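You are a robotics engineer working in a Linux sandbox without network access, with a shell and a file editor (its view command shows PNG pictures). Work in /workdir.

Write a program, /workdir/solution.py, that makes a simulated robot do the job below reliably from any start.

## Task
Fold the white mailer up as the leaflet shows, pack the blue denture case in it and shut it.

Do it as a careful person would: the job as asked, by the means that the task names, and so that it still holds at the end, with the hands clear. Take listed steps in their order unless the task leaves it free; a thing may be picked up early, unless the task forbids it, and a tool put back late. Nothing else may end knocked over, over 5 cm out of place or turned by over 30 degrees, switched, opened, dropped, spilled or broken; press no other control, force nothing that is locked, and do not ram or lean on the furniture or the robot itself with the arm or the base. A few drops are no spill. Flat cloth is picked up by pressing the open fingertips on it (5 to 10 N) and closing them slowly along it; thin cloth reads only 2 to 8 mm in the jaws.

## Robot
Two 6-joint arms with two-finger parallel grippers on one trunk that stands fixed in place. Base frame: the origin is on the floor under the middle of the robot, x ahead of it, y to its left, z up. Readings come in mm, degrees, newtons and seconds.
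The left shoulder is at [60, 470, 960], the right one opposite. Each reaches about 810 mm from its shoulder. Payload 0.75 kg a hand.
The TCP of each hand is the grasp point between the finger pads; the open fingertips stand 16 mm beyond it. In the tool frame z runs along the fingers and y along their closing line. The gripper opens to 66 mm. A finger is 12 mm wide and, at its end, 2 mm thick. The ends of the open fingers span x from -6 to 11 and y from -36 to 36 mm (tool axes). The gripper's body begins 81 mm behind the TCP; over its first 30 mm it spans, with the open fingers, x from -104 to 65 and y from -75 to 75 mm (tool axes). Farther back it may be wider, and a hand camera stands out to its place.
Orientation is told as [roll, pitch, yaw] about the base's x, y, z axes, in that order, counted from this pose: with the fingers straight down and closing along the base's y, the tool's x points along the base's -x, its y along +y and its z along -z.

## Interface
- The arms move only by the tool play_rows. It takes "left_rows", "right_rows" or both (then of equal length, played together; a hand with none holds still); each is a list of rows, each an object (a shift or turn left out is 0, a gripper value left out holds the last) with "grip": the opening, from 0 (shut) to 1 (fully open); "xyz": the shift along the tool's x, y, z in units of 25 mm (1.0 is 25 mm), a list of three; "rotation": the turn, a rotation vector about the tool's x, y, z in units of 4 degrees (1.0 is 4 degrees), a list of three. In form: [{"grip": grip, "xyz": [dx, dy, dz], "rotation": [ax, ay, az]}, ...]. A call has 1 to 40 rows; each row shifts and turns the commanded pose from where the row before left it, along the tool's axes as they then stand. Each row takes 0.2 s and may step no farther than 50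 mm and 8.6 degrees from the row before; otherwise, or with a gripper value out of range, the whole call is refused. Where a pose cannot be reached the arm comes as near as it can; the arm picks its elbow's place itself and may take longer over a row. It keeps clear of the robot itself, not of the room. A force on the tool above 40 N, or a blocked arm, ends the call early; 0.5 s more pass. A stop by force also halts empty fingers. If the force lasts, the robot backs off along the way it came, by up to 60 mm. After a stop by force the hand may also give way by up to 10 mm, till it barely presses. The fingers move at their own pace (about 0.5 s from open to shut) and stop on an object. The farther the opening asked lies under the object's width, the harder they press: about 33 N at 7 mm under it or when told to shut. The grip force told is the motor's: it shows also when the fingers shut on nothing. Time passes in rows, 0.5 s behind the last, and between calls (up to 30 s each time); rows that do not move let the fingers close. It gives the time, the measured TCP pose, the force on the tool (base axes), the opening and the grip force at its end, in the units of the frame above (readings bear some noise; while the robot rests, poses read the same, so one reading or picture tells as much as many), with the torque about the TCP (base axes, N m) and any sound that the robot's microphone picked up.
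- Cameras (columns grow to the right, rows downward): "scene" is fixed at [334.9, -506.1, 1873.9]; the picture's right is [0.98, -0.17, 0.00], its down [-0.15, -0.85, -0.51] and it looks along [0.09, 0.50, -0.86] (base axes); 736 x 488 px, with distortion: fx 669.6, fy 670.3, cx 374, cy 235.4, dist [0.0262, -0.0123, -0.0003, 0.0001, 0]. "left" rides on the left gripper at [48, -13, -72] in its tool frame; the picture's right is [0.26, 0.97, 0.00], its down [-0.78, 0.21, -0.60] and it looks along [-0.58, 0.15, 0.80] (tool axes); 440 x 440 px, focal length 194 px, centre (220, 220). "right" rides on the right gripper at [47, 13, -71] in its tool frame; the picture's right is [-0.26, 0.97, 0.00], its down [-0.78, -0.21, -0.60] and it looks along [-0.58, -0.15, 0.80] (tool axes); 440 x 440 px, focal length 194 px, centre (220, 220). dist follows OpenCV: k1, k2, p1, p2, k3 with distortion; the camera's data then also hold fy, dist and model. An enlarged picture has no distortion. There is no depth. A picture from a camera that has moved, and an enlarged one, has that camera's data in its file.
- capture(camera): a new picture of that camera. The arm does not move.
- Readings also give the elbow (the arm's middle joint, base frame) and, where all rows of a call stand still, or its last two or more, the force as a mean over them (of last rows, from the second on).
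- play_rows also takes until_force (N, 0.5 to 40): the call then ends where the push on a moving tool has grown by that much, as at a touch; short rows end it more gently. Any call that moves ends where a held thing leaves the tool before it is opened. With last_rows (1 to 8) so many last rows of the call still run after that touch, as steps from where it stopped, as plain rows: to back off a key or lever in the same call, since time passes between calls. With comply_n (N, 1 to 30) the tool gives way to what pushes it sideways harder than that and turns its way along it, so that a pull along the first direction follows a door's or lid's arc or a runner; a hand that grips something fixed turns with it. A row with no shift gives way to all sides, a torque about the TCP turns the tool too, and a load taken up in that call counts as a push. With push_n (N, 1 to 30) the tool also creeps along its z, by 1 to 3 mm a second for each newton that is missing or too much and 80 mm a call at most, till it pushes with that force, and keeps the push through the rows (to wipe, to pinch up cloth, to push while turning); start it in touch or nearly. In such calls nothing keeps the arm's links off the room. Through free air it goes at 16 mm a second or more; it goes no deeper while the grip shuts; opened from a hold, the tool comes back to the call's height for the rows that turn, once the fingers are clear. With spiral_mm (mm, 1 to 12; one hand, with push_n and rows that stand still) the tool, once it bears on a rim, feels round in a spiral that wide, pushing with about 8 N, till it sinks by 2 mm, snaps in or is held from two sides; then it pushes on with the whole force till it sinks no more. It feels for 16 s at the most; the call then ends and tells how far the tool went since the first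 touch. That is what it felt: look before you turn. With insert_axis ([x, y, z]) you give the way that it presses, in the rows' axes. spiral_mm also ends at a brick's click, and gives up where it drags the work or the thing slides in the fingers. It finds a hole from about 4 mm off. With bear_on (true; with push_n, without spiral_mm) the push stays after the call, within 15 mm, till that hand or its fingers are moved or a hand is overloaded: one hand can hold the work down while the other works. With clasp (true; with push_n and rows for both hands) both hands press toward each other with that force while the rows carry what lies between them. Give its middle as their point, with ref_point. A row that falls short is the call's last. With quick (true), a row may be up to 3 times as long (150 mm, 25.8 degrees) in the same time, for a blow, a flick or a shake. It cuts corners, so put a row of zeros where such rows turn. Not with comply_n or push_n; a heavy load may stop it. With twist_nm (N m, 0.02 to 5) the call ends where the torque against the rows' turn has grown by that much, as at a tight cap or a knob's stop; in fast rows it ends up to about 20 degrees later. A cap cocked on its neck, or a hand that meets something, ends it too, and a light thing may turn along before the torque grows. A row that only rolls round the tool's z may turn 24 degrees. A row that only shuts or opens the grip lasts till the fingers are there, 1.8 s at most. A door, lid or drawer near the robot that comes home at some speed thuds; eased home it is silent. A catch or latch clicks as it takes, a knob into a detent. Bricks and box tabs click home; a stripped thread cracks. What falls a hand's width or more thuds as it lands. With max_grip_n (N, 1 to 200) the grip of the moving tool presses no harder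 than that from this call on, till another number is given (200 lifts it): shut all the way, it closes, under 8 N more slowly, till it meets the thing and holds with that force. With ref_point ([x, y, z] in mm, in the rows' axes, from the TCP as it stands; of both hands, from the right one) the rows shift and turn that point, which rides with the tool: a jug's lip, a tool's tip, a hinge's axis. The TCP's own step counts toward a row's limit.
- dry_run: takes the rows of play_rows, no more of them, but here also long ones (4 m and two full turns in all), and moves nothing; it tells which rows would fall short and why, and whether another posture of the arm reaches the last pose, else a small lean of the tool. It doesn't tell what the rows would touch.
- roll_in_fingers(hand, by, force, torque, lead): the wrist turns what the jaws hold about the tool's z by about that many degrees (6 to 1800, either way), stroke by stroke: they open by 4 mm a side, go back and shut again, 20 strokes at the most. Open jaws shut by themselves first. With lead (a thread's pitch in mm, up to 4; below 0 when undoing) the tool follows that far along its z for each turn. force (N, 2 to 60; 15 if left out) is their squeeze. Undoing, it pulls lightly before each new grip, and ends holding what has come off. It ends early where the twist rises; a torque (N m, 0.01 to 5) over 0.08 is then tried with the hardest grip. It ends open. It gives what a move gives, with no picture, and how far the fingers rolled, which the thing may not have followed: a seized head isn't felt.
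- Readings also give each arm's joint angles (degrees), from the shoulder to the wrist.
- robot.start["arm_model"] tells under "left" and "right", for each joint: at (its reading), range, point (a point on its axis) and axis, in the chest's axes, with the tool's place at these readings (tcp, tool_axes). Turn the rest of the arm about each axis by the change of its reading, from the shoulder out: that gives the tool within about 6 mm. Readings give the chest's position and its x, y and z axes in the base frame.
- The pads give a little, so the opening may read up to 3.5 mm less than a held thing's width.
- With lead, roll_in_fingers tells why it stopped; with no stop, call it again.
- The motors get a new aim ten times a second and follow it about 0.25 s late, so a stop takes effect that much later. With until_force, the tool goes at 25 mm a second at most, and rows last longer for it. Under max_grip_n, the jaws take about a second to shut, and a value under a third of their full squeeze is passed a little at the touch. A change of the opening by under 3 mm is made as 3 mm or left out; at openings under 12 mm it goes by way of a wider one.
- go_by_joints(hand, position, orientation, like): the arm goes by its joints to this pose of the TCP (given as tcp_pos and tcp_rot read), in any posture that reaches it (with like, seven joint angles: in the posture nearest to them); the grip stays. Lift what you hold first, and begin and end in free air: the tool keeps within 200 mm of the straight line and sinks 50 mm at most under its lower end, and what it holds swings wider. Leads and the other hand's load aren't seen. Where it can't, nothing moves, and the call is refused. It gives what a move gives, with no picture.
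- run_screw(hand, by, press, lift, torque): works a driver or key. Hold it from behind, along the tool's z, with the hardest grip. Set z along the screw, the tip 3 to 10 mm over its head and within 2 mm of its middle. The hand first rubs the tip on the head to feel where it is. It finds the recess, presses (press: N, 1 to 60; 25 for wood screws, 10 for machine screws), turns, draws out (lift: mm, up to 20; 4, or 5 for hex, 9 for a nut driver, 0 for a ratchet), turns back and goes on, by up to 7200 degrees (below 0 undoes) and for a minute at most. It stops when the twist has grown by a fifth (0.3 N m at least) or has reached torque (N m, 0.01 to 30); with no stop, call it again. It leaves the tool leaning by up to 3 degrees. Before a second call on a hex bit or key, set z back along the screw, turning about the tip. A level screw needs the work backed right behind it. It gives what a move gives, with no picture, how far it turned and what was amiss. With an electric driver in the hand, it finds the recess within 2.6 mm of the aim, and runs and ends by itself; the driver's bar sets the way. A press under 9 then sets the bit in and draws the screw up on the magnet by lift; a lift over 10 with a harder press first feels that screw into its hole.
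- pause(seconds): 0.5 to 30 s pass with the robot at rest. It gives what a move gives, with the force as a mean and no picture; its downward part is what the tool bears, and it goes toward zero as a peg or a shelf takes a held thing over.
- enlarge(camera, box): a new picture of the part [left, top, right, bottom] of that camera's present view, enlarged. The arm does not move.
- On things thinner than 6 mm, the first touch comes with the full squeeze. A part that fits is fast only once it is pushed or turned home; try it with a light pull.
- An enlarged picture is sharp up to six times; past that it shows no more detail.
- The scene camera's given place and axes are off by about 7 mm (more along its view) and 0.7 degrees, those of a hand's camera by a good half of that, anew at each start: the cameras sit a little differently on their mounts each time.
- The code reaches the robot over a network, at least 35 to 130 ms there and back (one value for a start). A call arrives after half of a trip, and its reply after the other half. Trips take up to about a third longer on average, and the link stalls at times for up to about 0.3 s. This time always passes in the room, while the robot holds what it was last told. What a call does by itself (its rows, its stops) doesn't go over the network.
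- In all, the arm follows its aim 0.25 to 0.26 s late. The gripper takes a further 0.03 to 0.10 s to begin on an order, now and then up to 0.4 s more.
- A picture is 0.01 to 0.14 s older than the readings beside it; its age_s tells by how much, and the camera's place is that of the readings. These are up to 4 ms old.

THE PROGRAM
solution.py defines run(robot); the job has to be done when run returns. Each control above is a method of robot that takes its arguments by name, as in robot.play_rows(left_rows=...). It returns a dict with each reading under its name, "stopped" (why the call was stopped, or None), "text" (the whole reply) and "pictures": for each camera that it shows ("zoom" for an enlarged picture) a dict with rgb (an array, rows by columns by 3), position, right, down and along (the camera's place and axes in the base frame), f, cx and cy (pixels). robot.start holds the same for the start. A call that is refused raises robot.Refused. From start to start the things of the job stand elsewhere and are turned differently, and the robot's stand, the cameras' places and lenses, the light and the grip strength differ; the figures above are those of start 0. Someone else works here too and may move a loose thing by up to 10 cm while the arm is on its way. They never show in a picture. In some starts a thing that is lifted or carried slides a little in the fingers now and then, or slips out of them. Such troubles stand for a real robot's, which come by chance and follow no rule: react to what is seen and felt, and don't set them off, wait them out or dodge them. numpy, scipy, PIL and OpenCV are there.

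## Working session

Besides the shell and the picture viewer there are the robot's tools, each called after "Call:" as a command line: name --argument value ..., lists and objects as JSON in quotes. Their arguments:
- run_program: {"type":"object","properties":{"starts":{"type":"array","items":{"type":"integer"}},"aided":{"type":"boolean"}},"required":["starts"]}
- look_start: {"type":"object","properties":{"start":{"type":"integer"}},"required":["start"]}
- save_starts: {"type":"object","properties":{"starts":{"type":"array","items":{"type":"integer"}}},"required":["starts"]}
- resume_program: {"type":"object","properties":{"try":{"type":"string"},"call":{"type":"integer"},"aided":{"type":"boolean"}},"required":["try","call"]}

Start 0 reads:
time_s: 0.0
left_tcp_pos: [274.8, 91.0, 1065.8]
left_tcp_rot: [1.0, 0.6, -0.3]
left_contact_force: [0.3, 0.4, 1.2]
left_moment: [0.01, 0.03, 0.01]
left_grip_width: 66.0
left_grasp_force: 0.0
left_joint angles: [60.4, 16.4, 0.0, 67.0, 0.0, 97.8, 60.2]
left_elbow: [130.2, 346.8, 1231.0]
right_tcp_pos: [326.1, -715.8, 1019.5]
right_tcp_rot: [0.9, 1.3, 0.0]
right_contact_force: [0.2, 0.0, -1.2]
right_moment: [0.01, 0.0, 0.01]
right_grip_width: 66.0
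right_grasp_force: 0.1
right_joint angles: [-42.6, 2.1, 0.0, 95.3, -0.2, 84.2, -42.6]
right_elbow: [112.0, -518.2, 1258.1]
chest position: [0.0, -0.0, 960.0]
chest axes: [[1.0, -0.0002, 0.0], [0.0002, 1.0, 0.0], [0.0, 0.0, 1.0]]
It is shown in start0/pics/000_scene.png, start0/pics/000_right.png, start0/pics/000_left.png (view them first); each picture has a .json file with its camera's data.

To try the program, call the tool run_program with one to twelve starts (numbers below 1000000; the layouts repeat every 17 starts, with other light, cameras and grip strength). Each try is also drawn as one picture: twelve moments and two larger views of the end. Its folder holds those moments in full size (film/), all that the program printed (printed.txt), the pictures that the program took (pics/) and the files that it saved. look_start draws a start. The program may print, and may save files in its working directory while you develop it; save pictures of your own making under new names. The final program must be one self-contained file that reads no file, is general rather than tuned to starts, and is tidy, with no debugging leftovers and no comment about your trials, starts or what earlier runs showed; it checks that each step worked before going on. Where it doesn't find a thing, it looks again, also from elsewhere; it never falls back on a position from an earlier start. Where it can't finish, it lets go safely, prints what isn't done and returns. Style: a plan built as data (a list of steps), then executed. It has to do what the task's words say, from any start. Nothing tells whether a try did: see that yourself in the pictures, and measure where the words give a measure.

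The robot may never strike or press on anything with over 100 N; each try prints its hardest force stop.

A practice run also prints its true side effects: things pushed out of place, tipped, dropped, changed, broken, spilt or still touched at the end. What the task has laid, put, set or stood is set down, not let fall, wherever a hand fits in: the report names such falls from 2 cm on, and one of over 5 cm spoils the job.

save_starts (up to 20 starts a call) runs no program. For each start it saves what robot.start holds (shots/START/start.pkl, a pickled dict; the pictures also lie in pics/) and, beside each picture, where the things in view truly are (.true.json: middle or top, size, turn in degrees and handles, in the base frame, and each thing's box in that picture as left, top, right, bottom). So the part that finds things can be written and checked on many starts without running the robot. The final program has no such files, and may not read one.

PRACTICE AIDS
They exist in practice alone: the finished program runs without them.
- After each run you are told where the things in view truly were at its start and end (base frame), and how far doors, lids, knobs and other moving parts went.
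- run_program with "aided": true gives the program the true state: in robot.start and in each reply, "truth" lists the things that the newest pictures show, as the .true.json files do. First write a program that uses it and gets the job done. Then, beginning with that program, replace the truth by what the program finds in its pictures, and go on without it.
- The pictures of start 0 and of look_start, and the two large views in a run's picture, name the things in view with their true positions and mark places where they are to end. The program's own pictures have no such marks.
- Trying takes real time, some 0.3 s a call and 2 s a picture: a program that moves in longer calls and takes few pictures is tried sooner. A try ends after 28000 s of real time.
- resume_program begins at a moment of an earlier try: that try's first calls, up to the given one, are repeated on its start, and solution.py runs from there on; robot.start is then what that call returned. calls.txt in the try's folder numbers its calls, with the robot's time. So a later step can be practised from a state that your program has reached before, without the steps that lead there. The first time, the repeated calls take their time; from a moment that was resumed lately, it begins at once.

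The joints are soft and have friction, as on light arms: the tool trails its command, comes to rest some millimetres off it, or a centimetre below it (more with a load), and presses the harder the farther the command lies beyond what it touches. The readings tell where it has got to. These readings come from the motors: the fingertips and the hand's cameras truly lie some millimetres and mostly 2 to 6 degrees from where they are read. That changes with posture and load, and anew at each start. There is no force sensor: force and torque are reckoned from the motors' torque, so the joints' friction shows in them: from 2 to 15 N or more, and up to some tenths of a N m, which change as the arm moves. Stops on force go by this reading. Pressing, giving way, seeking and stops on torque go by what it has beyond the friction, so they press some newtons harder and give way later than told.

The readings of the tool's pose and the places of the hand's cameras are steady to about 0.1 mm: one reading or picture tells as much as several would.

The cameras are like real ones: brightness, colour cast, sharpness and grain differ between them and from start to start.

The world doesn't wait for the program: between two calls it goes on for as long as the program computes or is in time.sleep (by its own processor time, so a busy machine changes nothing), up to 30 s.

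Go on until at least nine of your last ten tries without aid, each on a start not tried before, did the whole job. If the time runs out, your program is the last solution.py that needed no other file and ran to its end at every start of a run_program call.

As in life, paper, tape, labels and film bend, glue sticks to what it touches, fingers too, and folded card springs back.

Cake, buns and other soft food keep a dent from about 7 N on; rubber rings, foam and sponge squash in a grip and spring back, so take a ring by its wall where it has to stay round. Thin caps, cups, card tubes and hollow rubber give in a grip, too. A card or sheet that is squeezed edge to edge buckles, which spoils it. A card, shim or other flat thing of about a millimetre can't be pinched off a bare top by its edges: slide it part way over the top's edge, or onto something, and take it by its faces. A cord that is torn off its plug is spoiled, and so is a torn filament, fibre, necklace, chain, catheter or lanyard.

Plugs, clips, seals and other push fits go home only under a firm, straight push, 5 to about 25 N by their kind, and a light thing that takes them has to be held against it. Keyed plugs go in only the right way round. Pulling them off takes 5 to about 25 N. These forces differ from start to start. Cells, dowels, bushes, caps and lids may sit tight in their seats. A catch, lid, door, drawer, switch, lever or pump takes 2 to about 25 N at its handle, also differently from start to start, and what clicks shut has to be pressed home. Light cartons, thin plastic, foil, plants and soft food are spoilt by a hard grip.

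```bash
cd /workdir; ls -laR . | head -50; cat start0/pics/*.json; nproc; free -g; python3 -V
```

```text
.:
total 16
drwxr-xr-x  4 agent agent 4096 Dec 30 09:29 .
drwxr-xr-x 22 root  root  4096 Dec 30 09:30 ..
drwxr-xr-x  2 agent agent 4096 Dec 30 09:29 pics
drwxr-xr-x  3 agent agent 4096 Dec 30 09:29 start0

./pics:
total 8
drwxr-xr-x 2 agent agent 4096 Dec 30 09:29 .
drwxr-xr-x 4 agent agent 4096 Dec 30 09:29 ..

./start0:
total 12
drwxr-xr-x 3 agent agent 4096 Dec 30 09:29 .
drwxr-xr-x 4 agent agent 4096 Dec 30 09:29 ..
drwxr-xr-x 2 agent agent 4096 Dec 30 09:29 pics

./start0/pics:
total 968
drwxr-xr-x 2 agent agent   4096 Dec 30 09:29 .
drwxr-xr-x 3 agent agent   4096 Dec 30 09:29 ..
-rw-r--r-- 1 agent agent    195 Jan  1  1970 000_left.json
-rw-r--r-- 1 agent agent 303760 Jan  1  1970 000_left.png
-rw-r--r-- 1 agent agent    197 Jan  1  1970 000_right.json
-rw-r--r-- 1 agent agent 241068 Jan  1  1970 000_right.png
-rw-r--r-- 1 agent agent    275 Jan  1  1970 000_scene.json
-rw-r--r-- 1 agent agent 418270 Jan  1  1970 000_scene.png
{"position": [227.5, 77.4, 1138.6], "right": [-0.2508, 0.9678, 0.0179], "down": [0.7826, 0.1918, 0.5923], "along": [0.5699, 0.1626, -0.8055], "f": 194.2, "cx": 220.0, "cy": 220.0, "age_s": 0.113}{"position": [280.4, -704.5, 1091.5], "right": [0.2576, 0.9662, 0.0085], "down": [0.7879, -0.2152, 0.5769], "along": [0.5593, -0.142, -0.8167], "f": 194.2, "cx": 220.0, "cy": 220.0, "age_s": 0.082}{"position": [334.9, -506.1, 1873.9], "right": [0.9848, -0.174, 0.0], "down": [-0.1494, -0.8457, -0.5124], "along": [0.0891, 0.5046, -0.8588], "f": 669.6, "cx": 374.0, "cy": 235.4, "fy": 670.3, "dist": [0.0262, -0.0123, -0.0003, 0.0001, 0], "model": "radial", "age_s": 0.082}2
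               total        used        free      shared  buff/cache   available
Mem:               3           0           3           0           0           3
Swap:              0           0           0
Python 3.13.15
```

View /workdir/start0/pics/000_scene.png

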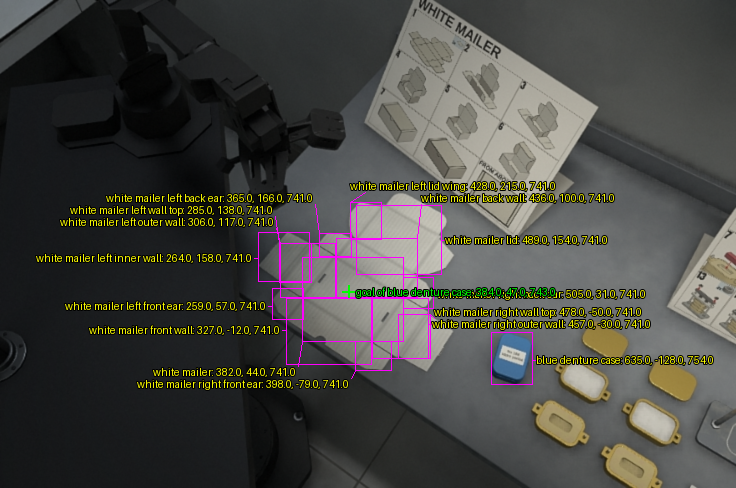

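View /workdir/start0/pics/000_right.png

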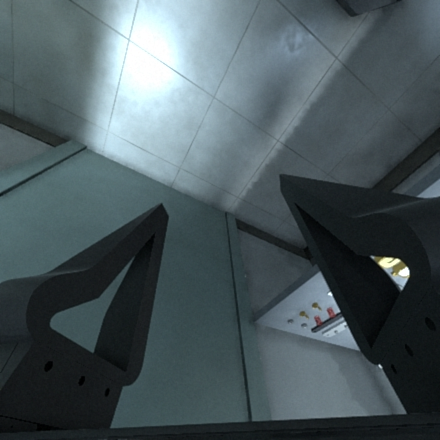

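View /workdir/start0/pics/000_left.png

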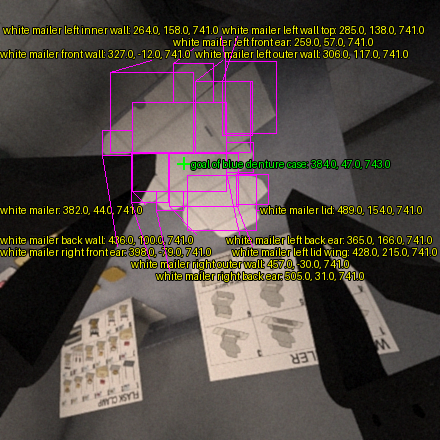

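Call:
save_starts --starts '[0,1,2,3,4,5,6,7,8,9,10,11,12,13,14,15,16]'

```text
shots/0: start.pkl, pics/000_scene.true.json, pics/000_right.true.json, pics/000_left.true.json
shots/1: start.pkl, pics/000_scene.true.json, pics/000_right.true.json, pics/000_left.true.json
shots/2: start.pkl, pics/000_scene.true.json, pics/000_right.true.json, pics/000_left.true.json
shots/3: start.pkl, pics/000_scene.true.json, pics/000_right.true.json, pics/000_left.true.json
shots/4: start.pkl, pics/000_scene.true.json, pics/000_right.true.json, pics/000_left.true.json
shots/5: start.pkl, pics/000_scene.true.json, pics/000_right.true.json, pics/000_left.true.json
shots/6: start.pkl, pics/000_scene.true.json, pics/000_right.true.json, pics/000_left.true.json
shots/7: start.pkl, pics/000_scene.true.json, pics/000_right.true.json, pics/000_left.true.json
shots/8: start.pkl, pics/000_scene.true.json, pics/000_right.true.json, pics/000_left.true.json
shots/9: start.pkl, pics/000_scene.true.json, pics/000_right.true.json, pics/000_left.true.json
shots/10: start.pkl, pics/000_scene.true.json, pics/000_right.true.json, pics/000_left.true.json
shots/11: start.pkl, pics/000_scene.true.json, pics/000_right.true.json, pics/000_left.true.json
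shots/12: start.pkl, pics/000_scene.true.json, pics/000_right.true.json, pics/000_left.true.json
shots/13: start.pkl, pics/000_scene.true.json, pics/000_right.true.json, pics/000_left.true.json
shots/14: start.pkl, pics/000_scene.true.json, pics/000_right.true.json, pics/000_left.true.json
shots/15: start.pkl, pics/000_scene.true.json, pics/000_right.true.json, pics/000_left.true.json
shots/16: start.pkl, pics/000_scene.true.json, pics/000_right.true.json, pics/000_left.true.json
```

```bash
cd /workdir; ls -R shots | head -40; cat shots/0/pics/*scene.true.json
```

```text
shots:
0
1
10
11
12
13
14
15
16
2
3
4
5
6
7
8
9

shots/0:
pics
start.pkl

shots/0/pics:
000_left.json
000_left.png
000_left.true.json
000_right.json
000_right.png
000_right.true.json
000_scene.json
000_scene.png
000_scene.true.json

shots/1:
pics
start.pkl

shots/1/pics:
000_left.json
{"time_s": 0.0, "things": [{"name": "white mailer", "centre": [382.0, 44.0, 741.0], "size": [156.0, 103.0, 3.0], "yaw": -44.0, "tilt": 0, "foot_top_z": [740.0, 743.0], "box": [302, 257, 403, 341]}, {"name": "blue denture case", "centre": [635.0, -128.0, 754.0], "size": [56.0, 80.0, 28.0], "yaw": -31.0, "tilt": 0, "foot_top_z": [740.0, 768.0], "box": [491, 332, 532, 384]}, {"name": "white mailer inside", "top": [384.0, 47.0, 743.0], "size": [112.0, 76.0], "yaw": -44.0}, {"name": "white mailer left outer wall", "centre": [306.0, 117.0, 741.0], "moves": "turns", "axis": [0.7, 0.72, 0.0], "pivot": [326.0, 98.0, 741.0], "now": -0.0, "shut_open": [90.0, 0.0], "box": [280, 243, 335, 297]}, {"name": "white mailer left front ear", "centre": [259.0, 57.0, 741.0], "handles": [[249.0, 71.0, 741.0]], "moves": "turns", "axis": [0.7, 0.72, 0.0], "pivot": [273.0, 40.0, 741.0], "now": -0.0, "shut_open": [90.0, 0.0], "box": [272, 288, 303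, 319]}, {"name": "white mailer left wall top", "centre": [285.0, 138.0, 741.0], "moves": "turns", "axis": [0.7, 0.72, 0.0], "pivot": [288.0, 135.0, 741.0], "now": -0.0, "shut_open": [90.0, 0.0], "box": [279, 243, 311, 282]}, {"name": "white mailer left inner wall", "centre": [264.0, 158.0, 741.0], "handles": [[251.0, 171.0, 741.0]], "moves": "turns", "axis": [0.7, 0.72, 0.0], "pivot": [283.0, 140.0, 741.0], "now": -0.0, "shut_open": [90.0, 0.0], "box": [258, 232, 309, 281]}, {"name": "white mailer left back ear", "centre": [365.0, 166.0, 741.0], "handles": [[350.0, 176.0, 741.0]], "moves": "turns", "axis": [0.7, 0.72, 0.0], "pivot": [383.0, 152.0, 741.0], "now": 0.0, "shut_open": [90.0, 0.0], "box": [319, 233, 351, 256]}, {"name": "white mailer front wall", "centre": [327.0, -12.0, 741.0], "moves": "turns", "axis": [-0.72, 0.7, 0.0], "pivot": [346.0, 7.0, 741.0], "now": 0.0, "shut_open": [90.0, 0.0], "box": [286, 298, 371, 364]}, {"name": "white mailer back wall", "centre": [436.0, 100.0, 741.0], "moves": "turns", "axis": [0.72, -0.7, 0.0], "pivot": [418.0, 81.0, 741.0], "now": -0.0, "shut_open": [90.0, 0.0], "box": [336, 238, 417, 297]}, {"name": "white mailer left lid wing", "centre": [428.0, 215.0, 741.0], "handles": [[424.0, 234.0, 741.0]], "moves": "turns", "axis": [0.7, 0.72, 0.0], "pivot": [440.0, 200.0, 741.0], "now": 0.0, "shut_open": [90.0, 0.0], "box": [350, 202, 381, 239]}, {"name": "white mailer right front ear", "centre": [398.0, -79.0, 741.0], "handles": [[413.0, -88.0, 741.0]], "moves": "turns", "axis": [-0.7, -0.72, 0.0], "pivot": [380.0, -65.0, 741.0], "now": -0.0, "shut_open": [90.0, 0.0], "box": [355, 341, 391, 370]}, {"name": "white mailer right outer wall", "centre": [457.0, -30.0, 741.0], "moves": "turns", "axis": [-0.7, -0.72, 0.0], "pivot": [438.0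, -11.0, 741.0], "now": -0.0, "shut_open": [90.0, 0.0], "box": [372, 298, 428, 358]}, {"name": "white mailer lid", "centre": [489.0, 154.0, 741.0], "moves": "turns", "axis": [0.72, -0.7, 0.0], "pivot": [455.0, 119.0, 741.0], "now": -0.0, "shut_open": [90.0, 0.0], "box": [356, 205, 441, 274]}, {"name": "white mailer right back ear", "centre": [505.0, 31.0, 741.0], "handles": [[514.0, 16.0, 741.0]], "moves": "turns", "axis": [-0.7, -0.72, 0.0], "pivot": [490.0, 48.0, 741.0], "now": 0.0, "shut_open": [90.0, 0.0], "box": [403, 277, 433, 308]}, {"name": "white mailer right wall top", "centre": [478.0, -50.0, 741.0], "moves": "turns", "axis": [-0.7, -0.72, 0.0], "pivot": [476.0, -48.0, 741.0], "now": -0.0, "shut_open": [90.0, 0.0], "box": [398, 314, 430, 358]}]}
```

```bash
cd /workdir; cat > dump.py <<'E'
import json,sys,glob
for s in range(17):
    d={}
    for f in glob.glob(f'shots/{s}/pics/*.true.json'):
        for t in json.load(open(f))['things']: d[t['name']]=t
    print('==',s, len(d))
    for k in d:
        t=d[k]
        if k in('white mailer','blue denture case','white mailer inside') or not k.startswith('white mailer'):
            print('  ',k,{a:b for a,b in t.items() if a not in('name','box')})
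E
python3 dump.py
python3 - <<'E'
import pickle
d=pickle.load(open('/workdir/shots/0/start.pkl','rb'))
for k,v in d.items():
    if k=='pictures':
        for c,p in v.items(): print(c,{a:(b.shape if a=='rgb' else b) for a,b in p.items()})
    else: print(k,v)
E
```

```text
== 0 16
   white mailer {'centre': [382.0, 44.0, 741.0], 'size': [156.0, 103.0, 3.0], 'yaw': -44.0, 'tilt': 0, 'foot_top_z': [740.0, 743.0]}
   blue denture case {'centre': [635.0, -128.0, 754.0], 'size': [56.0, 80.0, 28.0], 'yaw': -31.0, 'tilt': 0, 'foot_top_z': [740.0, 768.0]}
   white mailer inside {'top': [384.0, 47.0, 743.0], 'size': [112.0, 76.0], 'yaw': -44.0}
== 1 16
   white mailer {'centre': [362.0, 41.0, 741.0], 'size': [156.0, 103.0, 3.0], 'yaw': -64.0, 'tilt': 0, 'foot_top_z': [740.0, 743.0]}
   blue denture case {'centre': [624.0, -137.0, 754.0], 'size': [56.0, 80.0, 28.0], 'yaw': 70.0, 'tilt': 0, 'foot_top_z': [740.0, 768.0]}
   white mailer inside {'top': [365.0, 43.0, 743.0], 'size': [112.0, 76.0], 'yaw': -64.0}
== 2 16
   white mailer {'centre': [401.0, 190.0, 741.0], 'size': [156.0, 103.0, 3.0], 'yaw': -73.0, 'tilt': 0, 'foot_top_z': [740.0, 743.0]}
   blue denture case {'centre': [567.0, 7.0, 754.0], 'size': [56.0, 80.0, 28.0], 'yaw': 118.0, 'tilt': 0, 'foot_top_z': [740.0, 768.0]}
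   white mailer inside {'top': [405.0, 191.0, 743.0], 'size': [112.0, 76.0], 'yaw': -73.0}
   leaflet {'centre': [677.0, 402.0, 873.0], 'size': [420.0, 193.0, 265.0], 'yaw': -44.0, 'tilt': 0, 'foot_top_z': [740.0, 1005.0]}
== 3 16
   white mailer {'centre': [413.0, 114.0, 741.0], 'size': [156.0, 103.0, 3.0], 'yaw': -28.0, 'tilt': 0, 'foot_top_z': [740.0, 743.0]}
   blue denture case {'centre': [603.0, -99.0, 754.0], 'size': [56.0, 80.0, 28.0], 'yaw': -124.0, 'tilt': 0, 'foot_top_z': [740.0, 768.0]}
   white mailer inside {'top': [415.0, 118.0, 743.0], 'size': [112.0, 76.0], 'yaw': -28.0}
== 4 16
   white mailer {'centre': [307.0, 163.0, 741.0], 'size': [156.0, 103.0, 3.0], 'yaw': -41.0, 'tilt': 0, 'foot_top_z': [740.0, 743.0]}
   blue denture case {'centre': [530.0, -22.0, 754.0], 'size': [56.0, 80.0, 28.0], 'yaw': -93.0, 'tilt': 0, 'foot_top_z': [740.0, 768.0]}
   white mailer inside {'top': [310.0, 166.0, 743.0], 'size': [112.0, 76.0], 'yaw': -41.0}
   leaflet {'centre': [629.0, 437.0, 873.0], 'size': [420.0, 193.0, 265.0], 'yaw': -55.0, 'tilt': 0, 'foot_top_z': [740.0, 1005.0]}
== 5 16
   white mailer {'centre': [339.0, 190.0, 741.0], 'size': [156.0, 103.0, 3.0], 'yaw': -62.0, 'tilt': 0, 'foot_top_z': [740.0, 743.0]}
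   blue denture case {'centre': [586.0, 35.0, 754.0], 'size': [56.0, 80.0, 28.0], 'yaw': 112.0, 'tilt': 0, 'foot_top_z': [740.0, 768.0]}
   white mailer inside {'top': [342.0, 192.0, 743.0], 'size': [112.0, 76.0], 'yaw': -62.0}
   leaflet {'centre': [603.0, 489.0, 873.0], 'size': [420.0, 193.0, 265.0], 'yaw': -44.0, 'tilt': 0, 'foot_top_z': [740.0, 1005.0]}
== 6 16
   white mailer {'centre': [379.0, 151.0, 741.0], 'size': [156.0, 103.0, 3.0], 'yaw': -38.0, 'tilt': 0, 'foot_top_z': [740.0, 743.0]}
   blue denture case {'centre': [551.0, 9.0, 754.0], 'size': [56.0, 80.0, 28.0], 'yaw': 140.0, 'tilt': 0, 'foot_top_z': [740.0, 768.0]}
   white mailer inside {'top': [381.0, 154.0, 743.0], 'size': [112.0, 76.0], 'yaw': -38.0}
   leaflet {'centre': [707.0, 339.0, 873.0], 'size': [420.0, 193.0, 265.0], 'yaw': -60.0, 'tilt': 0, 'foot_top_z': [740.0, 1005.0]}
== 7 16
   white mailer {'centre': [419.0, 47.0, 741.0], 'size': [156.0, 103.0, 3.0], 'yaw': -56.0, 'tilt': 0, 'foot_top_z': [740.0, 743.0]}
   blue denture case {'centre': [651.0, -92.0, 754.0], 'size': [56.0, 80.0, 28.0], 'yaw': -106.0, 'tilt': 0, 'foot_top_z': [740.0, 768.0]}
   white mailer inside {'top': [423.0, 49.0, 743.0], 'size': [112.0, 76.0], 'yaw': -56.0}
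== 8 16
   white mailer {'centre': [426.0, 296.0, 741.0], 'size': [156.0, 103.0, 3.0], 'yaw': -164.0, 'tilt': 0, 'foot_top_z': [740.0, 743.0]}
   blue denture case {'centre': [492.0, -30.0, 754.0], 'size': [56.0, 80.0, 28.0], 'yaw': 38.0, 'tilt': 0, 'foot_top_z': [740.0, 768.0]}
   white mailer inside {'top': [427.0, 292.0, 743.0], 'size': [112.0, 76.0], 'yaw': -164.0}
== 9 16
   white mailer {'centre': [399.0, 25.0, 741.0], 'size': [156.0, 103.0, 3.0], 'yaw': -34.0, 'tilt': 0, 'foot_top_z': [740.0, 743.0]}
   blue denture case {'centre': [655.0, -99.0, 754.0], 'size': [56.0, 80.0, 28.0], 'yaw': 109.0, 'tilt': 0, 'foot_top_z': [740.0, 768.0]}
   white mailer inside {'top': [402.0, 28.0, 743.0], 'size': [112.0, 76.0], 'yaw': -34.0}
== 10 16
   white mailer {'centre': [429.0, 57.0, 741.0], 'size': [156.0, 103.0, 3.0], 'yaw': -40.0, 'tilt': 0, 'foot_top_z': [740.0, 743.0]}
   blue denture case {'centre': [570.0, -127.0, 754.0], 'size': [56.0, 80.0, 28.0], 'yaw': 92.0, 'tilt': 0, 'foot_top_z': [740.0, 768.0]}
   white mailer inside {'top': [431.0, 60.0, 743.0], 'size': [112.0, 76.0], 'yaw': -40.0}
== 11 16
   white mailer {'centre': [406.0, 127.0, 741.0], 'size': [156.0, 103.0, 3.0], 'yaw': -64.0, 'tilt': 0, 'foot_top_z': [740.0, 743.0]}
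   blue denture case {'centre': [633.0, 64.0, 754.0], 'size': [56.0, 80.0, 28.0], 'yaw': 108.0, 'tilt': 0, 'foot_top_z': [740.0, 768.0]}
   white mailer inside {'top': [409.0, 129.0, 743.0], 'size': [112.0, 76.0], 'yaw': -64.0}
== 12 16
   white mailer {'centre': [328.0, 250.0, 741.0], 'size': [156.0, 103.0, 3.0], 'yaw': -57.0, 'tilt': 0, 'foot_top_z': [740.0, 743.0]}
   blue denture case {'centre': [528.0, 101.0, 754.0], 'size': [56.0, 80.0, 28.0], 'yaw': 94.0, 'tilt': 0, 'foot_top_z': [740.0, 768.0]}
   white mailer inside {'top': [331.0, 252.0, 743.0], 'size': [112.0, 76.0], 'yaw': -57.0}
   leaflet {'centre': [640.0, 445.0, 873.0], 'size': [420.0, 193.0, 265.0], 'yaw': -46.0, 'tilt': 0, 'foot_top_z': [740.0, 1005.0]}
== 13 16
   white mailer {'centre': [308.0, 107.0, 741.0], 'size': [156.0, 103.0, 3.0], 'yaw': -17.0, 'tilt': 0, 'foot_top_z': [740.0, 743.0]}
   blue denture case {'centre': [566.0, 18.0, 754.0], 'size': [56.0, 80.0, 28.0], 'yaw': 72.0, 'tilt': 0, 'foot_top_z': [740.0, 768.0]}
   white mailer inside {'top': [309.0, 111.0, 743.0], 'size': [112.0, 76.0], 'yaw': -17.0}
== 14 16
   white mailer {'centre': [363.0, 140.0, 741.0], 'size': [156.0, 103.0, 3.0], 'yaw': -51.0, 'tilt': 0, 'foot_top_z': [740.0, 743.0]}
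   blue denture case {'centre': [557.0, -19.0, 754.0], 'size': [56.0, 80.0, 28.0], 'yaw': 30.0, 'tilt': 0, 'foot_top_z': [740.0, 768.0]}
   white mailer inside {'top': [366.0, 143.0, 743.0], 'size': [112.0, 76.0], 'yaw': -51.0}
== 15 16
   white mailer {'centre': [378.0, -49.0, 741.0], 'size': [156.0, 103.0, 3.0], 'yaw': -112.0, 'tilt': 0, 'foot_top_z': [740.0, 743.0]}
   blue denture case {'centre': [407.0, -329.0, 754.0], 'size': [56.0, 80.0, 28.0], 'yaw': 130.0, 'tilt': 0, 'foot_top_z': [740.0, 768.0]}
   white mailer inside {'top': [382.0, -50.0, 743.0], 'size': [112.0, 76.0], 'yaw': -112.0}
== 16 16
   white mailer {'centre': [307.0, 134.0, 741.0], 'size': [156.0, 103.0, 3.0], 'yaw': -51.0, 'tilt': 0, 'foot_top_z': [740.0, 743.0]}
   blue denture case {'centre': [498.0, 41.0, 754.0], 'size': [56.0, 80.0, 28.0], 'yaw': -58.0, 'tilt': 0, 'foot_top_z': [740.0, 768.0]}
   white mailer inside {'top': [310.0, 136.0, 743.0], 'size': [112.0, 76.0], 'yaw': -51.0}
   leaflet {'centre': [622.0, 383.0, 873.0], 'size': [420.0, 193.0, 265.0], 'yaw': -49.0, 'tilt': 0, 'foot_top_z': [740.0, 1005.0]}
stopped None
text time_s: 0.0
left_tcp_pos: [274.8, 91.0, 1065.8]
left_tcp_rot: [1.0, 0.6, -0.3]
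left_contact_force: [0.3, 0.4, 1.2]
left_moment: [0.01, 0.03, 0.01]
left_grip_width: 66.0
left_grasp_force: 0.0
left_joint angles: [60.4, 16.4, 0.0, 67.0, 0.0, 97.8, 60.2]
left_elbow: [130.2, 346.8, 1231.0]
right_tcp_pos: [326.1, -715.8, 1019.5]
right_tcp_rot: [0.9, 1.3, 0.0]
right_contact_force: [0.2, 0.0, -1.2]
right_moment: [0.01, 0.0, 0.01]
right_grip_width: 66.0
right_grasp_force: 0.1
right_joint angles: [-42.6, 2.1, 0.0, 95.3, -0.2, 84.2, -42.6]
right_elbow: [112.0, -518.2, 1258.1]
chest position: [0.0, -0.0, 960.0]
chest axes: [[1.0, -0.0002, 0.0], [0.0002, 1.0, 0.0], [0.0, 0.0, 1.0]]
time_s 0.0
left_tcp_pos [274.8, 91.0, 1065.8]
left_tcp_rot [1.0, 0.6, -0.3]
left_contact_force [0.3, 0.4, 1.2]
left_moment [0.01, 0.03, 0.01]
left_grip_width 66.0
left_grasp_force 0.0
left_joint angles [60.4, 16.4, 0.0, 67.0, 0.0, 97.8, 60.2]
left_elbow [130.2, 346.8, 1231.0]
right_tcp_pos [326.1, -715.8, 1019.5]
right_tcp_rot [0.9, 1.3, 0.0]
right_contact_force [0.2, 0.0, -1.2]
right_moment [0.01, 0.0, 0.01]
right_grip_width 66.0
right_grasp_force 0.1
right_joint angles [-42.6, 2.1, 0.0, 95.3, -0.2, 84.2, -42.6]
right_elbow [112.0, -518.2, 1258.1]
chest position [0.0, -0.0, 960.0]
chest axes [[1.0, -0.0002, 0.0], [0.0002, 1.0, 0.0], [0.0, 0.0, 1.0]]
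scene {'position': array([ 334.9, -506.1, 1873.9]), 'right': array([ 0.9848, -0.174 ,  0.    ]), 'down': array([-0.1494, -0.8457, -0.5124]), 'along': array([ 0.0891,  0.5046, -0.8588]), 'f': 669.6, 'cx': 374.0, 'cy': 235.4, 'fy': 670.3, 'dist': array([ 0.0262, -0.0123, -0.0003,  0.0001,  0.    ]), 'model': 'radial', 'age_s': 0.082, 'rgb': (488, 736, 3)}
right {'position': array([ 280.4, -704.5, 1091.5]), 'right': array([0.2576, 0.9662, 0.0085]), 'down': array([ 0.7879, -0.2152,  0.5769]), 'along': array([ 0.5593, -0.142 , -0.8167]), 'f': 194.2, 'cx': 220.0, 'cy': 220.0, 'age_s': 0.082, 'rgb': (440, 440, 3)}
left {'position': array([ 227.5,   77.4, 1138.6]), 'right': array([-0.2508,  0.9678,  0.0179]), 'down': array([0.7826, 0.1918, 0.5923]), 'along': array([ 0.5699,  0.1626, -0.8055]), 'f': 194.2, 'cx': 220.0, 'cy': 220.0, 'age_s': 0.113, 'rgb': (440, 440, 3)}
arm_model {'left': {'at': [60.45, 16.36, 0.0, 67.02, 0.04, 97.8, 60.16], 'range': [[-175.0, 175.0], [-104.0, 70.0], [0.0, 0.0], [2.0, 178.0], [-175.0, 175.0], [-105.0, 126.0], [-175.0, 175.0]], 'point': [[60.0, 470.0, -48.1], [60.0, 470.0, 0.0], [60.0, 470.0, 0.0], [129.9, 346.8, 271.1], [227.9, 174.0, 294.1], [276.9, 87.5, 305.7], [275.7, 89.4, 200.9]], 'axis': [[0.0, 0.0, -1.0], [0.8699, 0.4932, 0.0], [0.0, 0.0, 0.0], [0.8699, 0.4932, 0.0], [-0.4899, 0.8641, -0.1153], [0.8699, 0.4932, -0.0007], [0.0107, -0.0176, 0.9998]], 'slides': [False, False, False, False, False, False, False], 'tcp': [274.8, 91.1, 105.9], 'tool_axes': [[-0.9999, 0.0042, 0.01], [0.0044, 0.9998, 0.0175], [-0.01, 0.0176, -0.9998]]}, 'right': {'at': [-42.6, 2.06, 0.0, 95.27, -0.21, 84.24, -42.58], 'range': [[-175.0, 175.0], [-104.0, 70.0], [0.0, 0.0], [2.0, 178.0], [-175.0, 175.0], [-105.0, 126.0], [-175.0, 175.0]], 'point': [[60.0, -470.0, -48.0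], [60.0, -470.0, 0.0], [60.0, -470.0, 0.0], [111.7, -517.6, 297.7], [257.8, -651.8, 272.1], [330.8, -719.0, 259.4], [328.4, -717.3, 154.7]], 'axis': [[0.0, 0.0, 1.0], [0.6769, 0.7361, 0.0], [0.0, 0.0, 0.0], [0.6769, 0.7361, 0.0], [0.7301, -0.6713, -0.1276], [0.6765, 0.7364, -0.0036], [-0.0227, 0.016, -0.9996]], 'slides': [False, False, False, False, False, False, False], 'tcp': [326.3, -715.8, 59.7], 'tool_axes': [[-0.9998, 0.0005, 0.0219], [0.0008, 0.9999, 0.0159], [-0.0219, 0.016, -0.9996]]}}
```

```bash
cd /workdir; python3 - <<'E'
from PIL import Image
for g in range(3):
    W=Image.new('RGB',(736*2,488*3))
    for i in range(6):
        s=g*6+i
        if s>16: break
        W.paste(Image.open(f'shots/{s}/pics/000_scene.png'),((i%2)*736,(i//2)*488))
    W.save(f'pics/sheet{g}.png')
E
```

```text
(no output)
```

View /workdir/pics/sheet0.png

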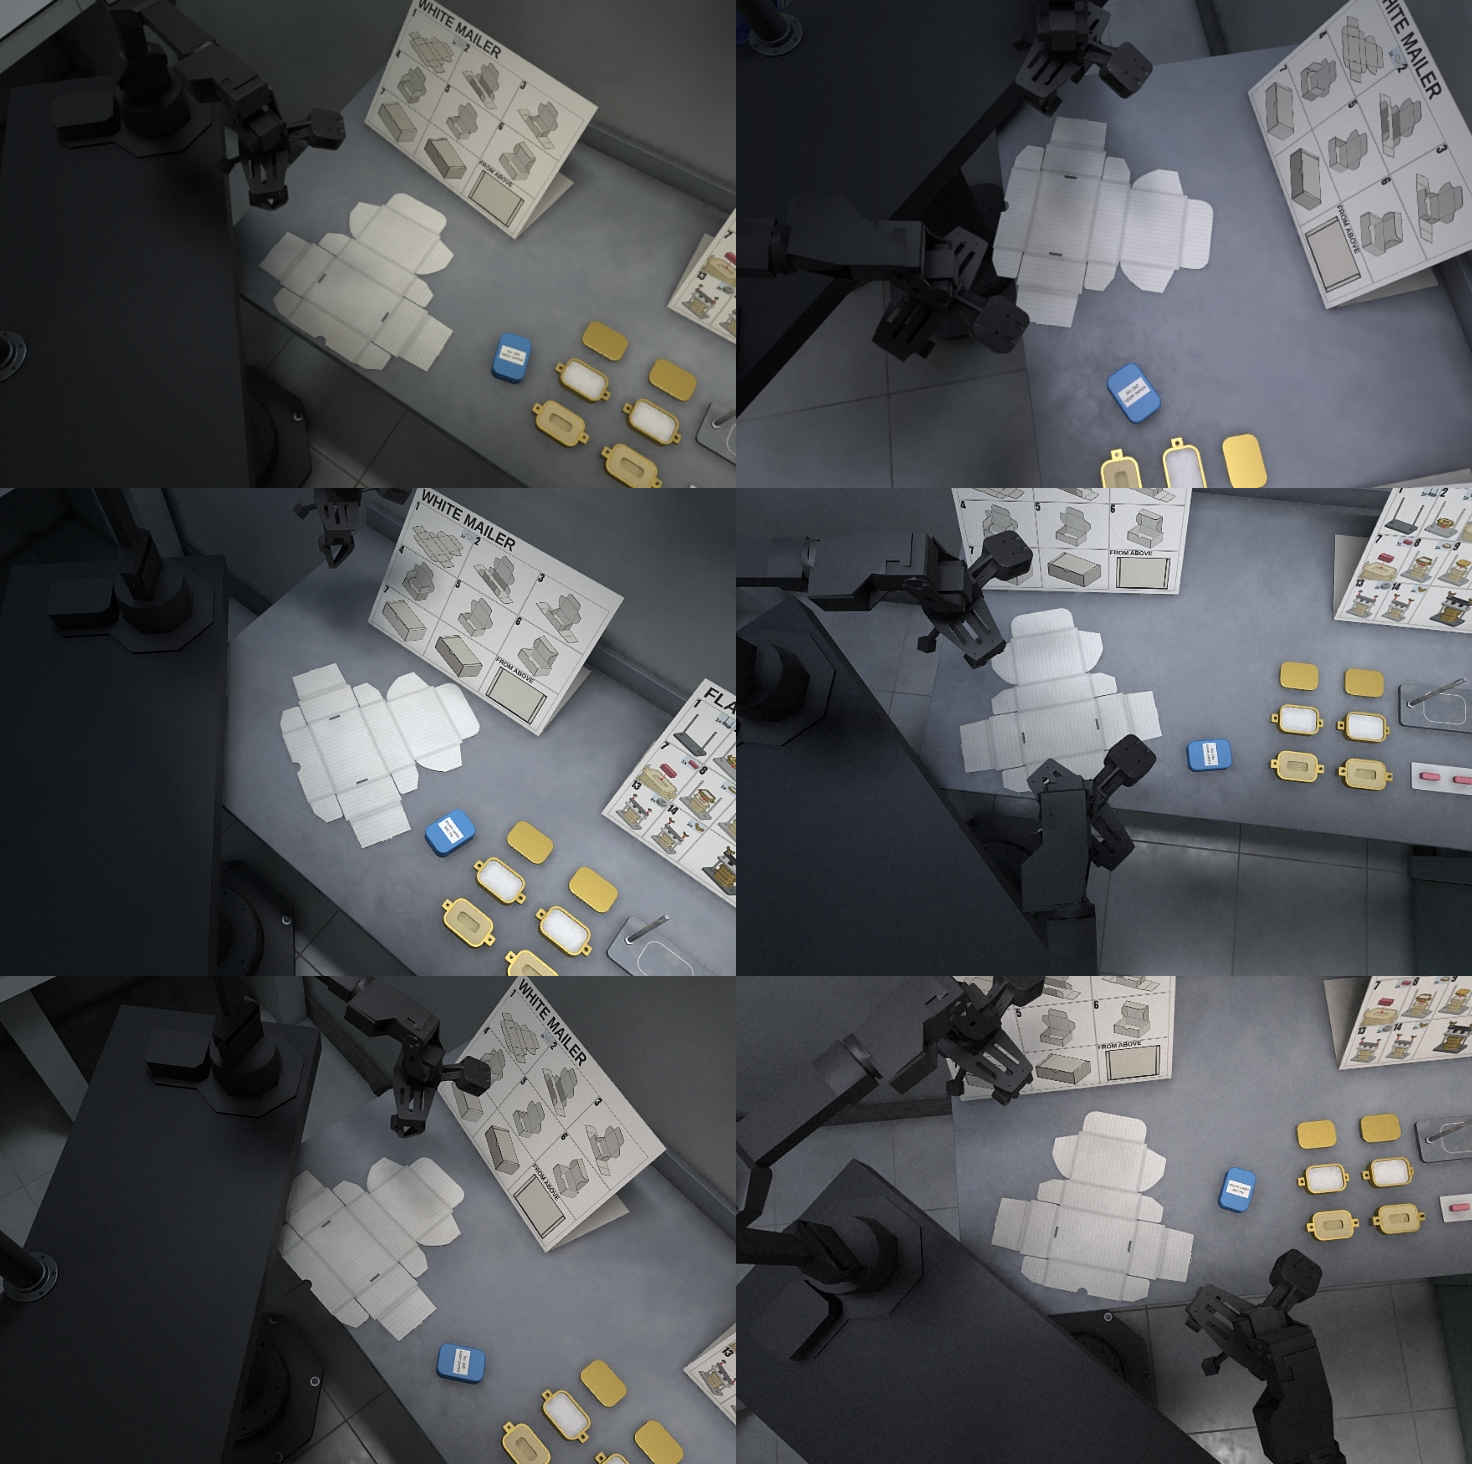

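View /workdir/pics/sheet1.png

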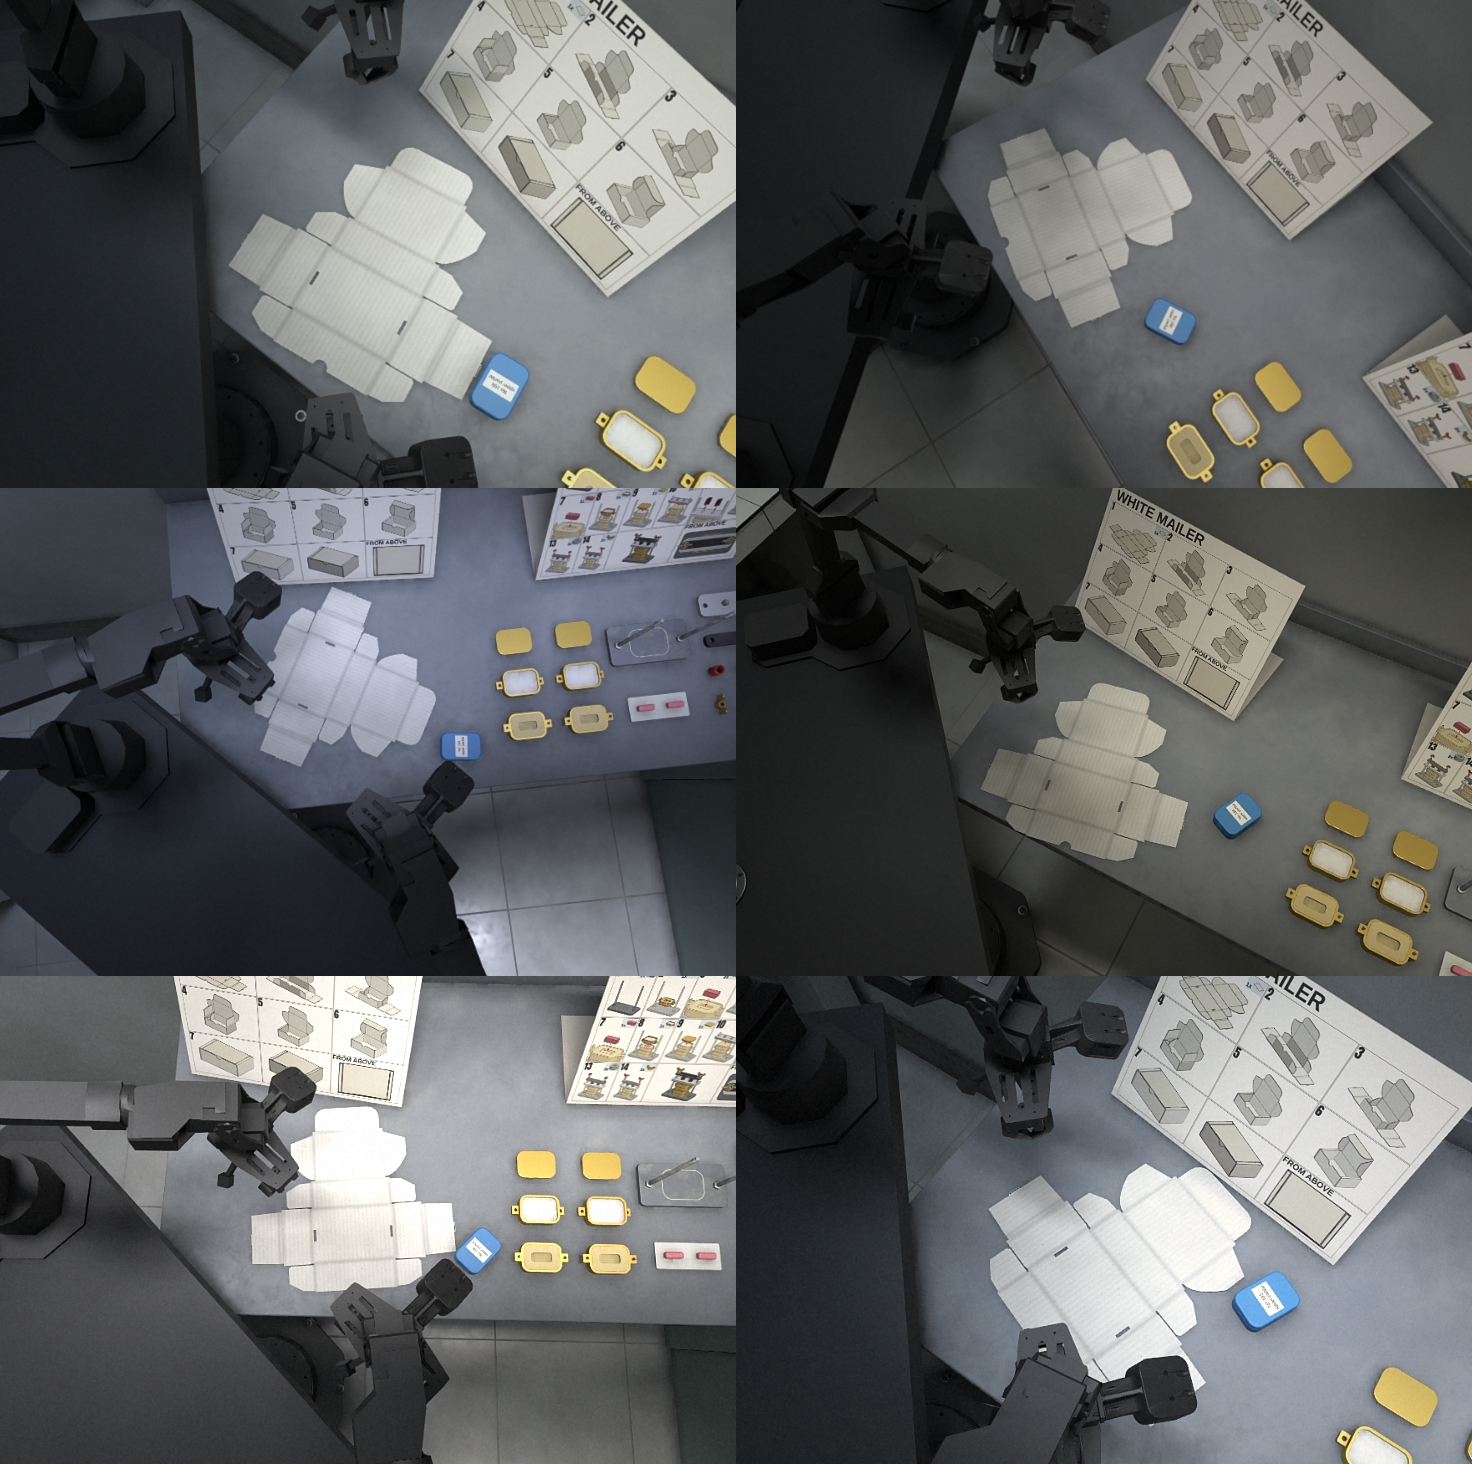

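View /workdir/pics/sheet2.png

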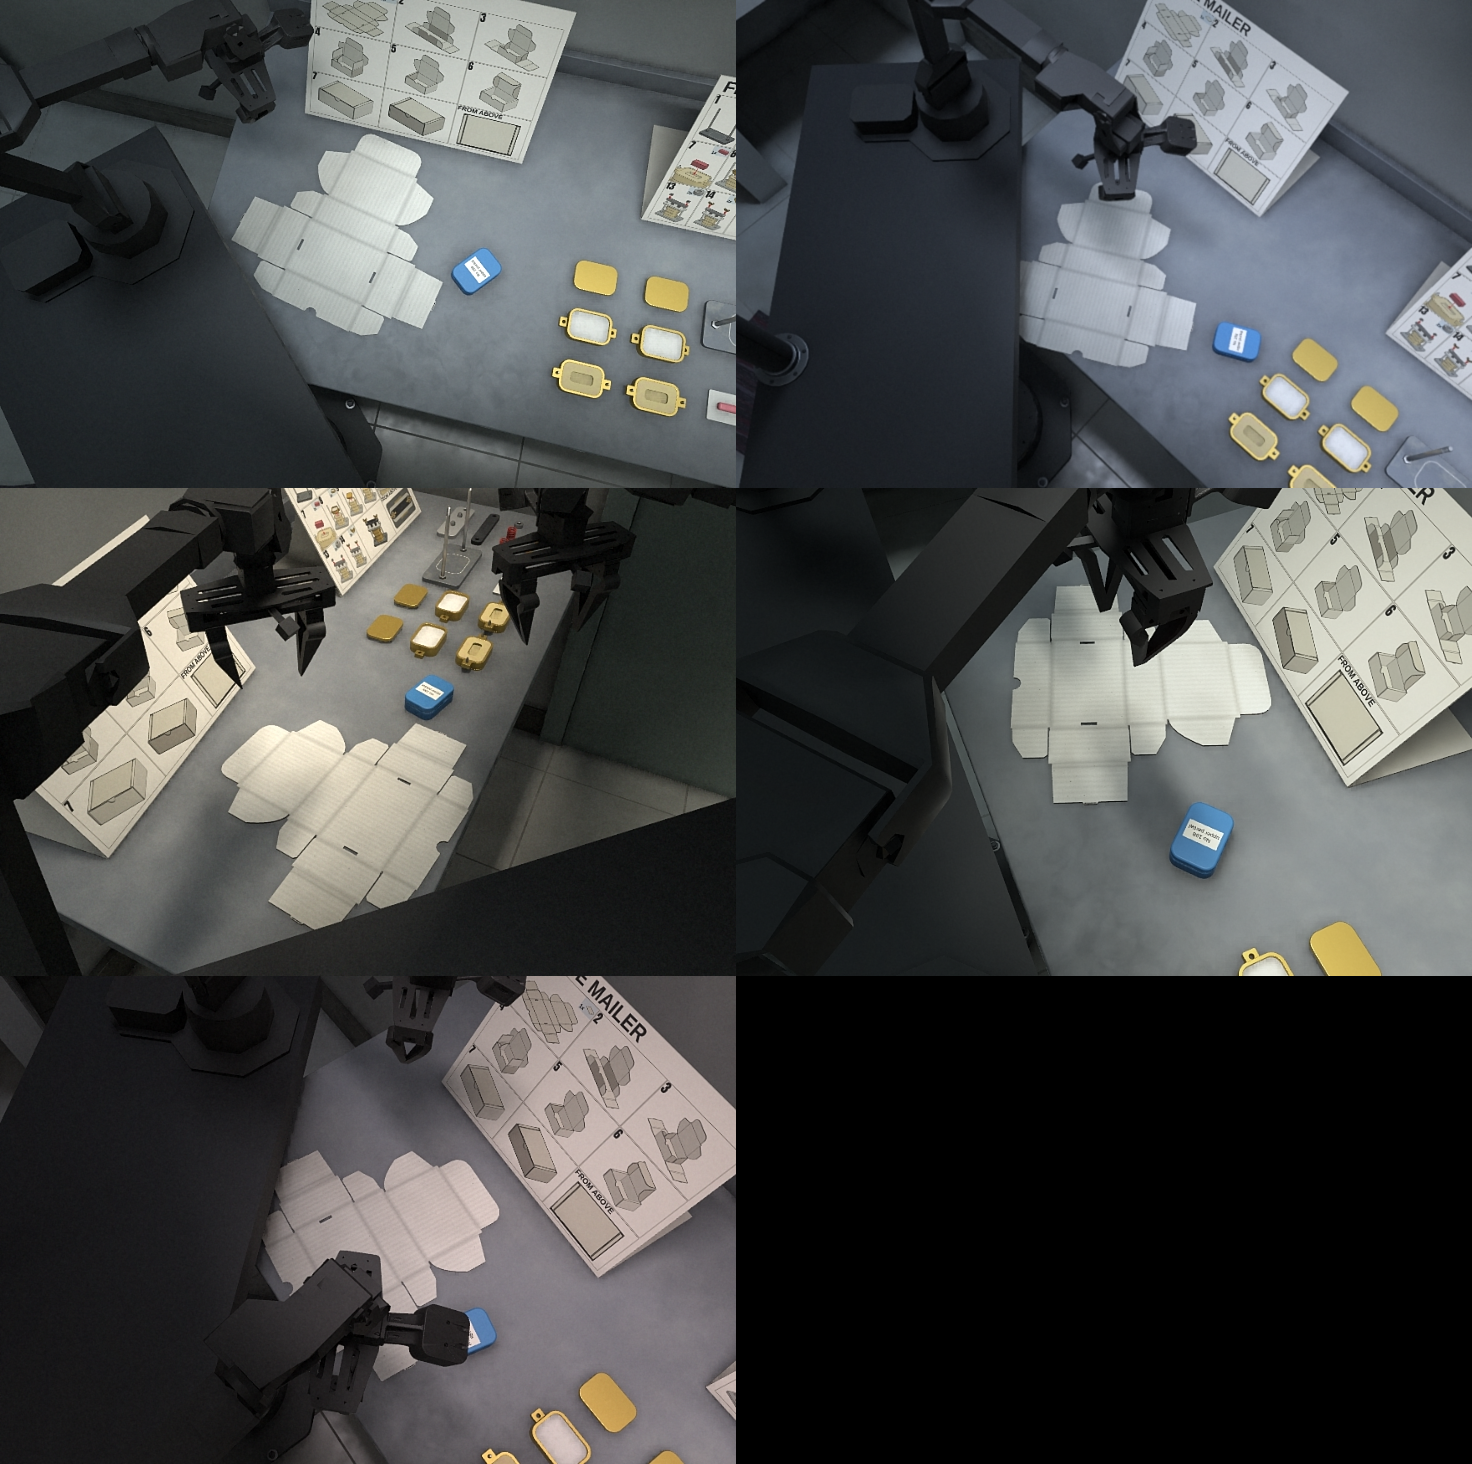

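```bash
cd /workdir; cat > solution.py <<'E'
import numpy as np, pickle
from PIL import Image
def run(robot):
    for i,b in enumerate([[400,10,530,140],[470,40,600,170],[360,60,490,190],[440,110,570,240],[260,160,500,380],[260,160,380,280],[260,260,380,380],[370,160,490,280],[330,270,450,390]]):
        r=robot.enlarge(camera='scene',box=b)
        print(r['text'])
        print(r['pictures'].keys(), r['pictures']['zoom']['rgb'].shape)
    print(r.keys())
    print(r.get('truth'))
    r=robot.dry_run(left_rows=[{'xyz':[0,0,2]}]*3)
    print(r)
E
```

```text
(no output)
```

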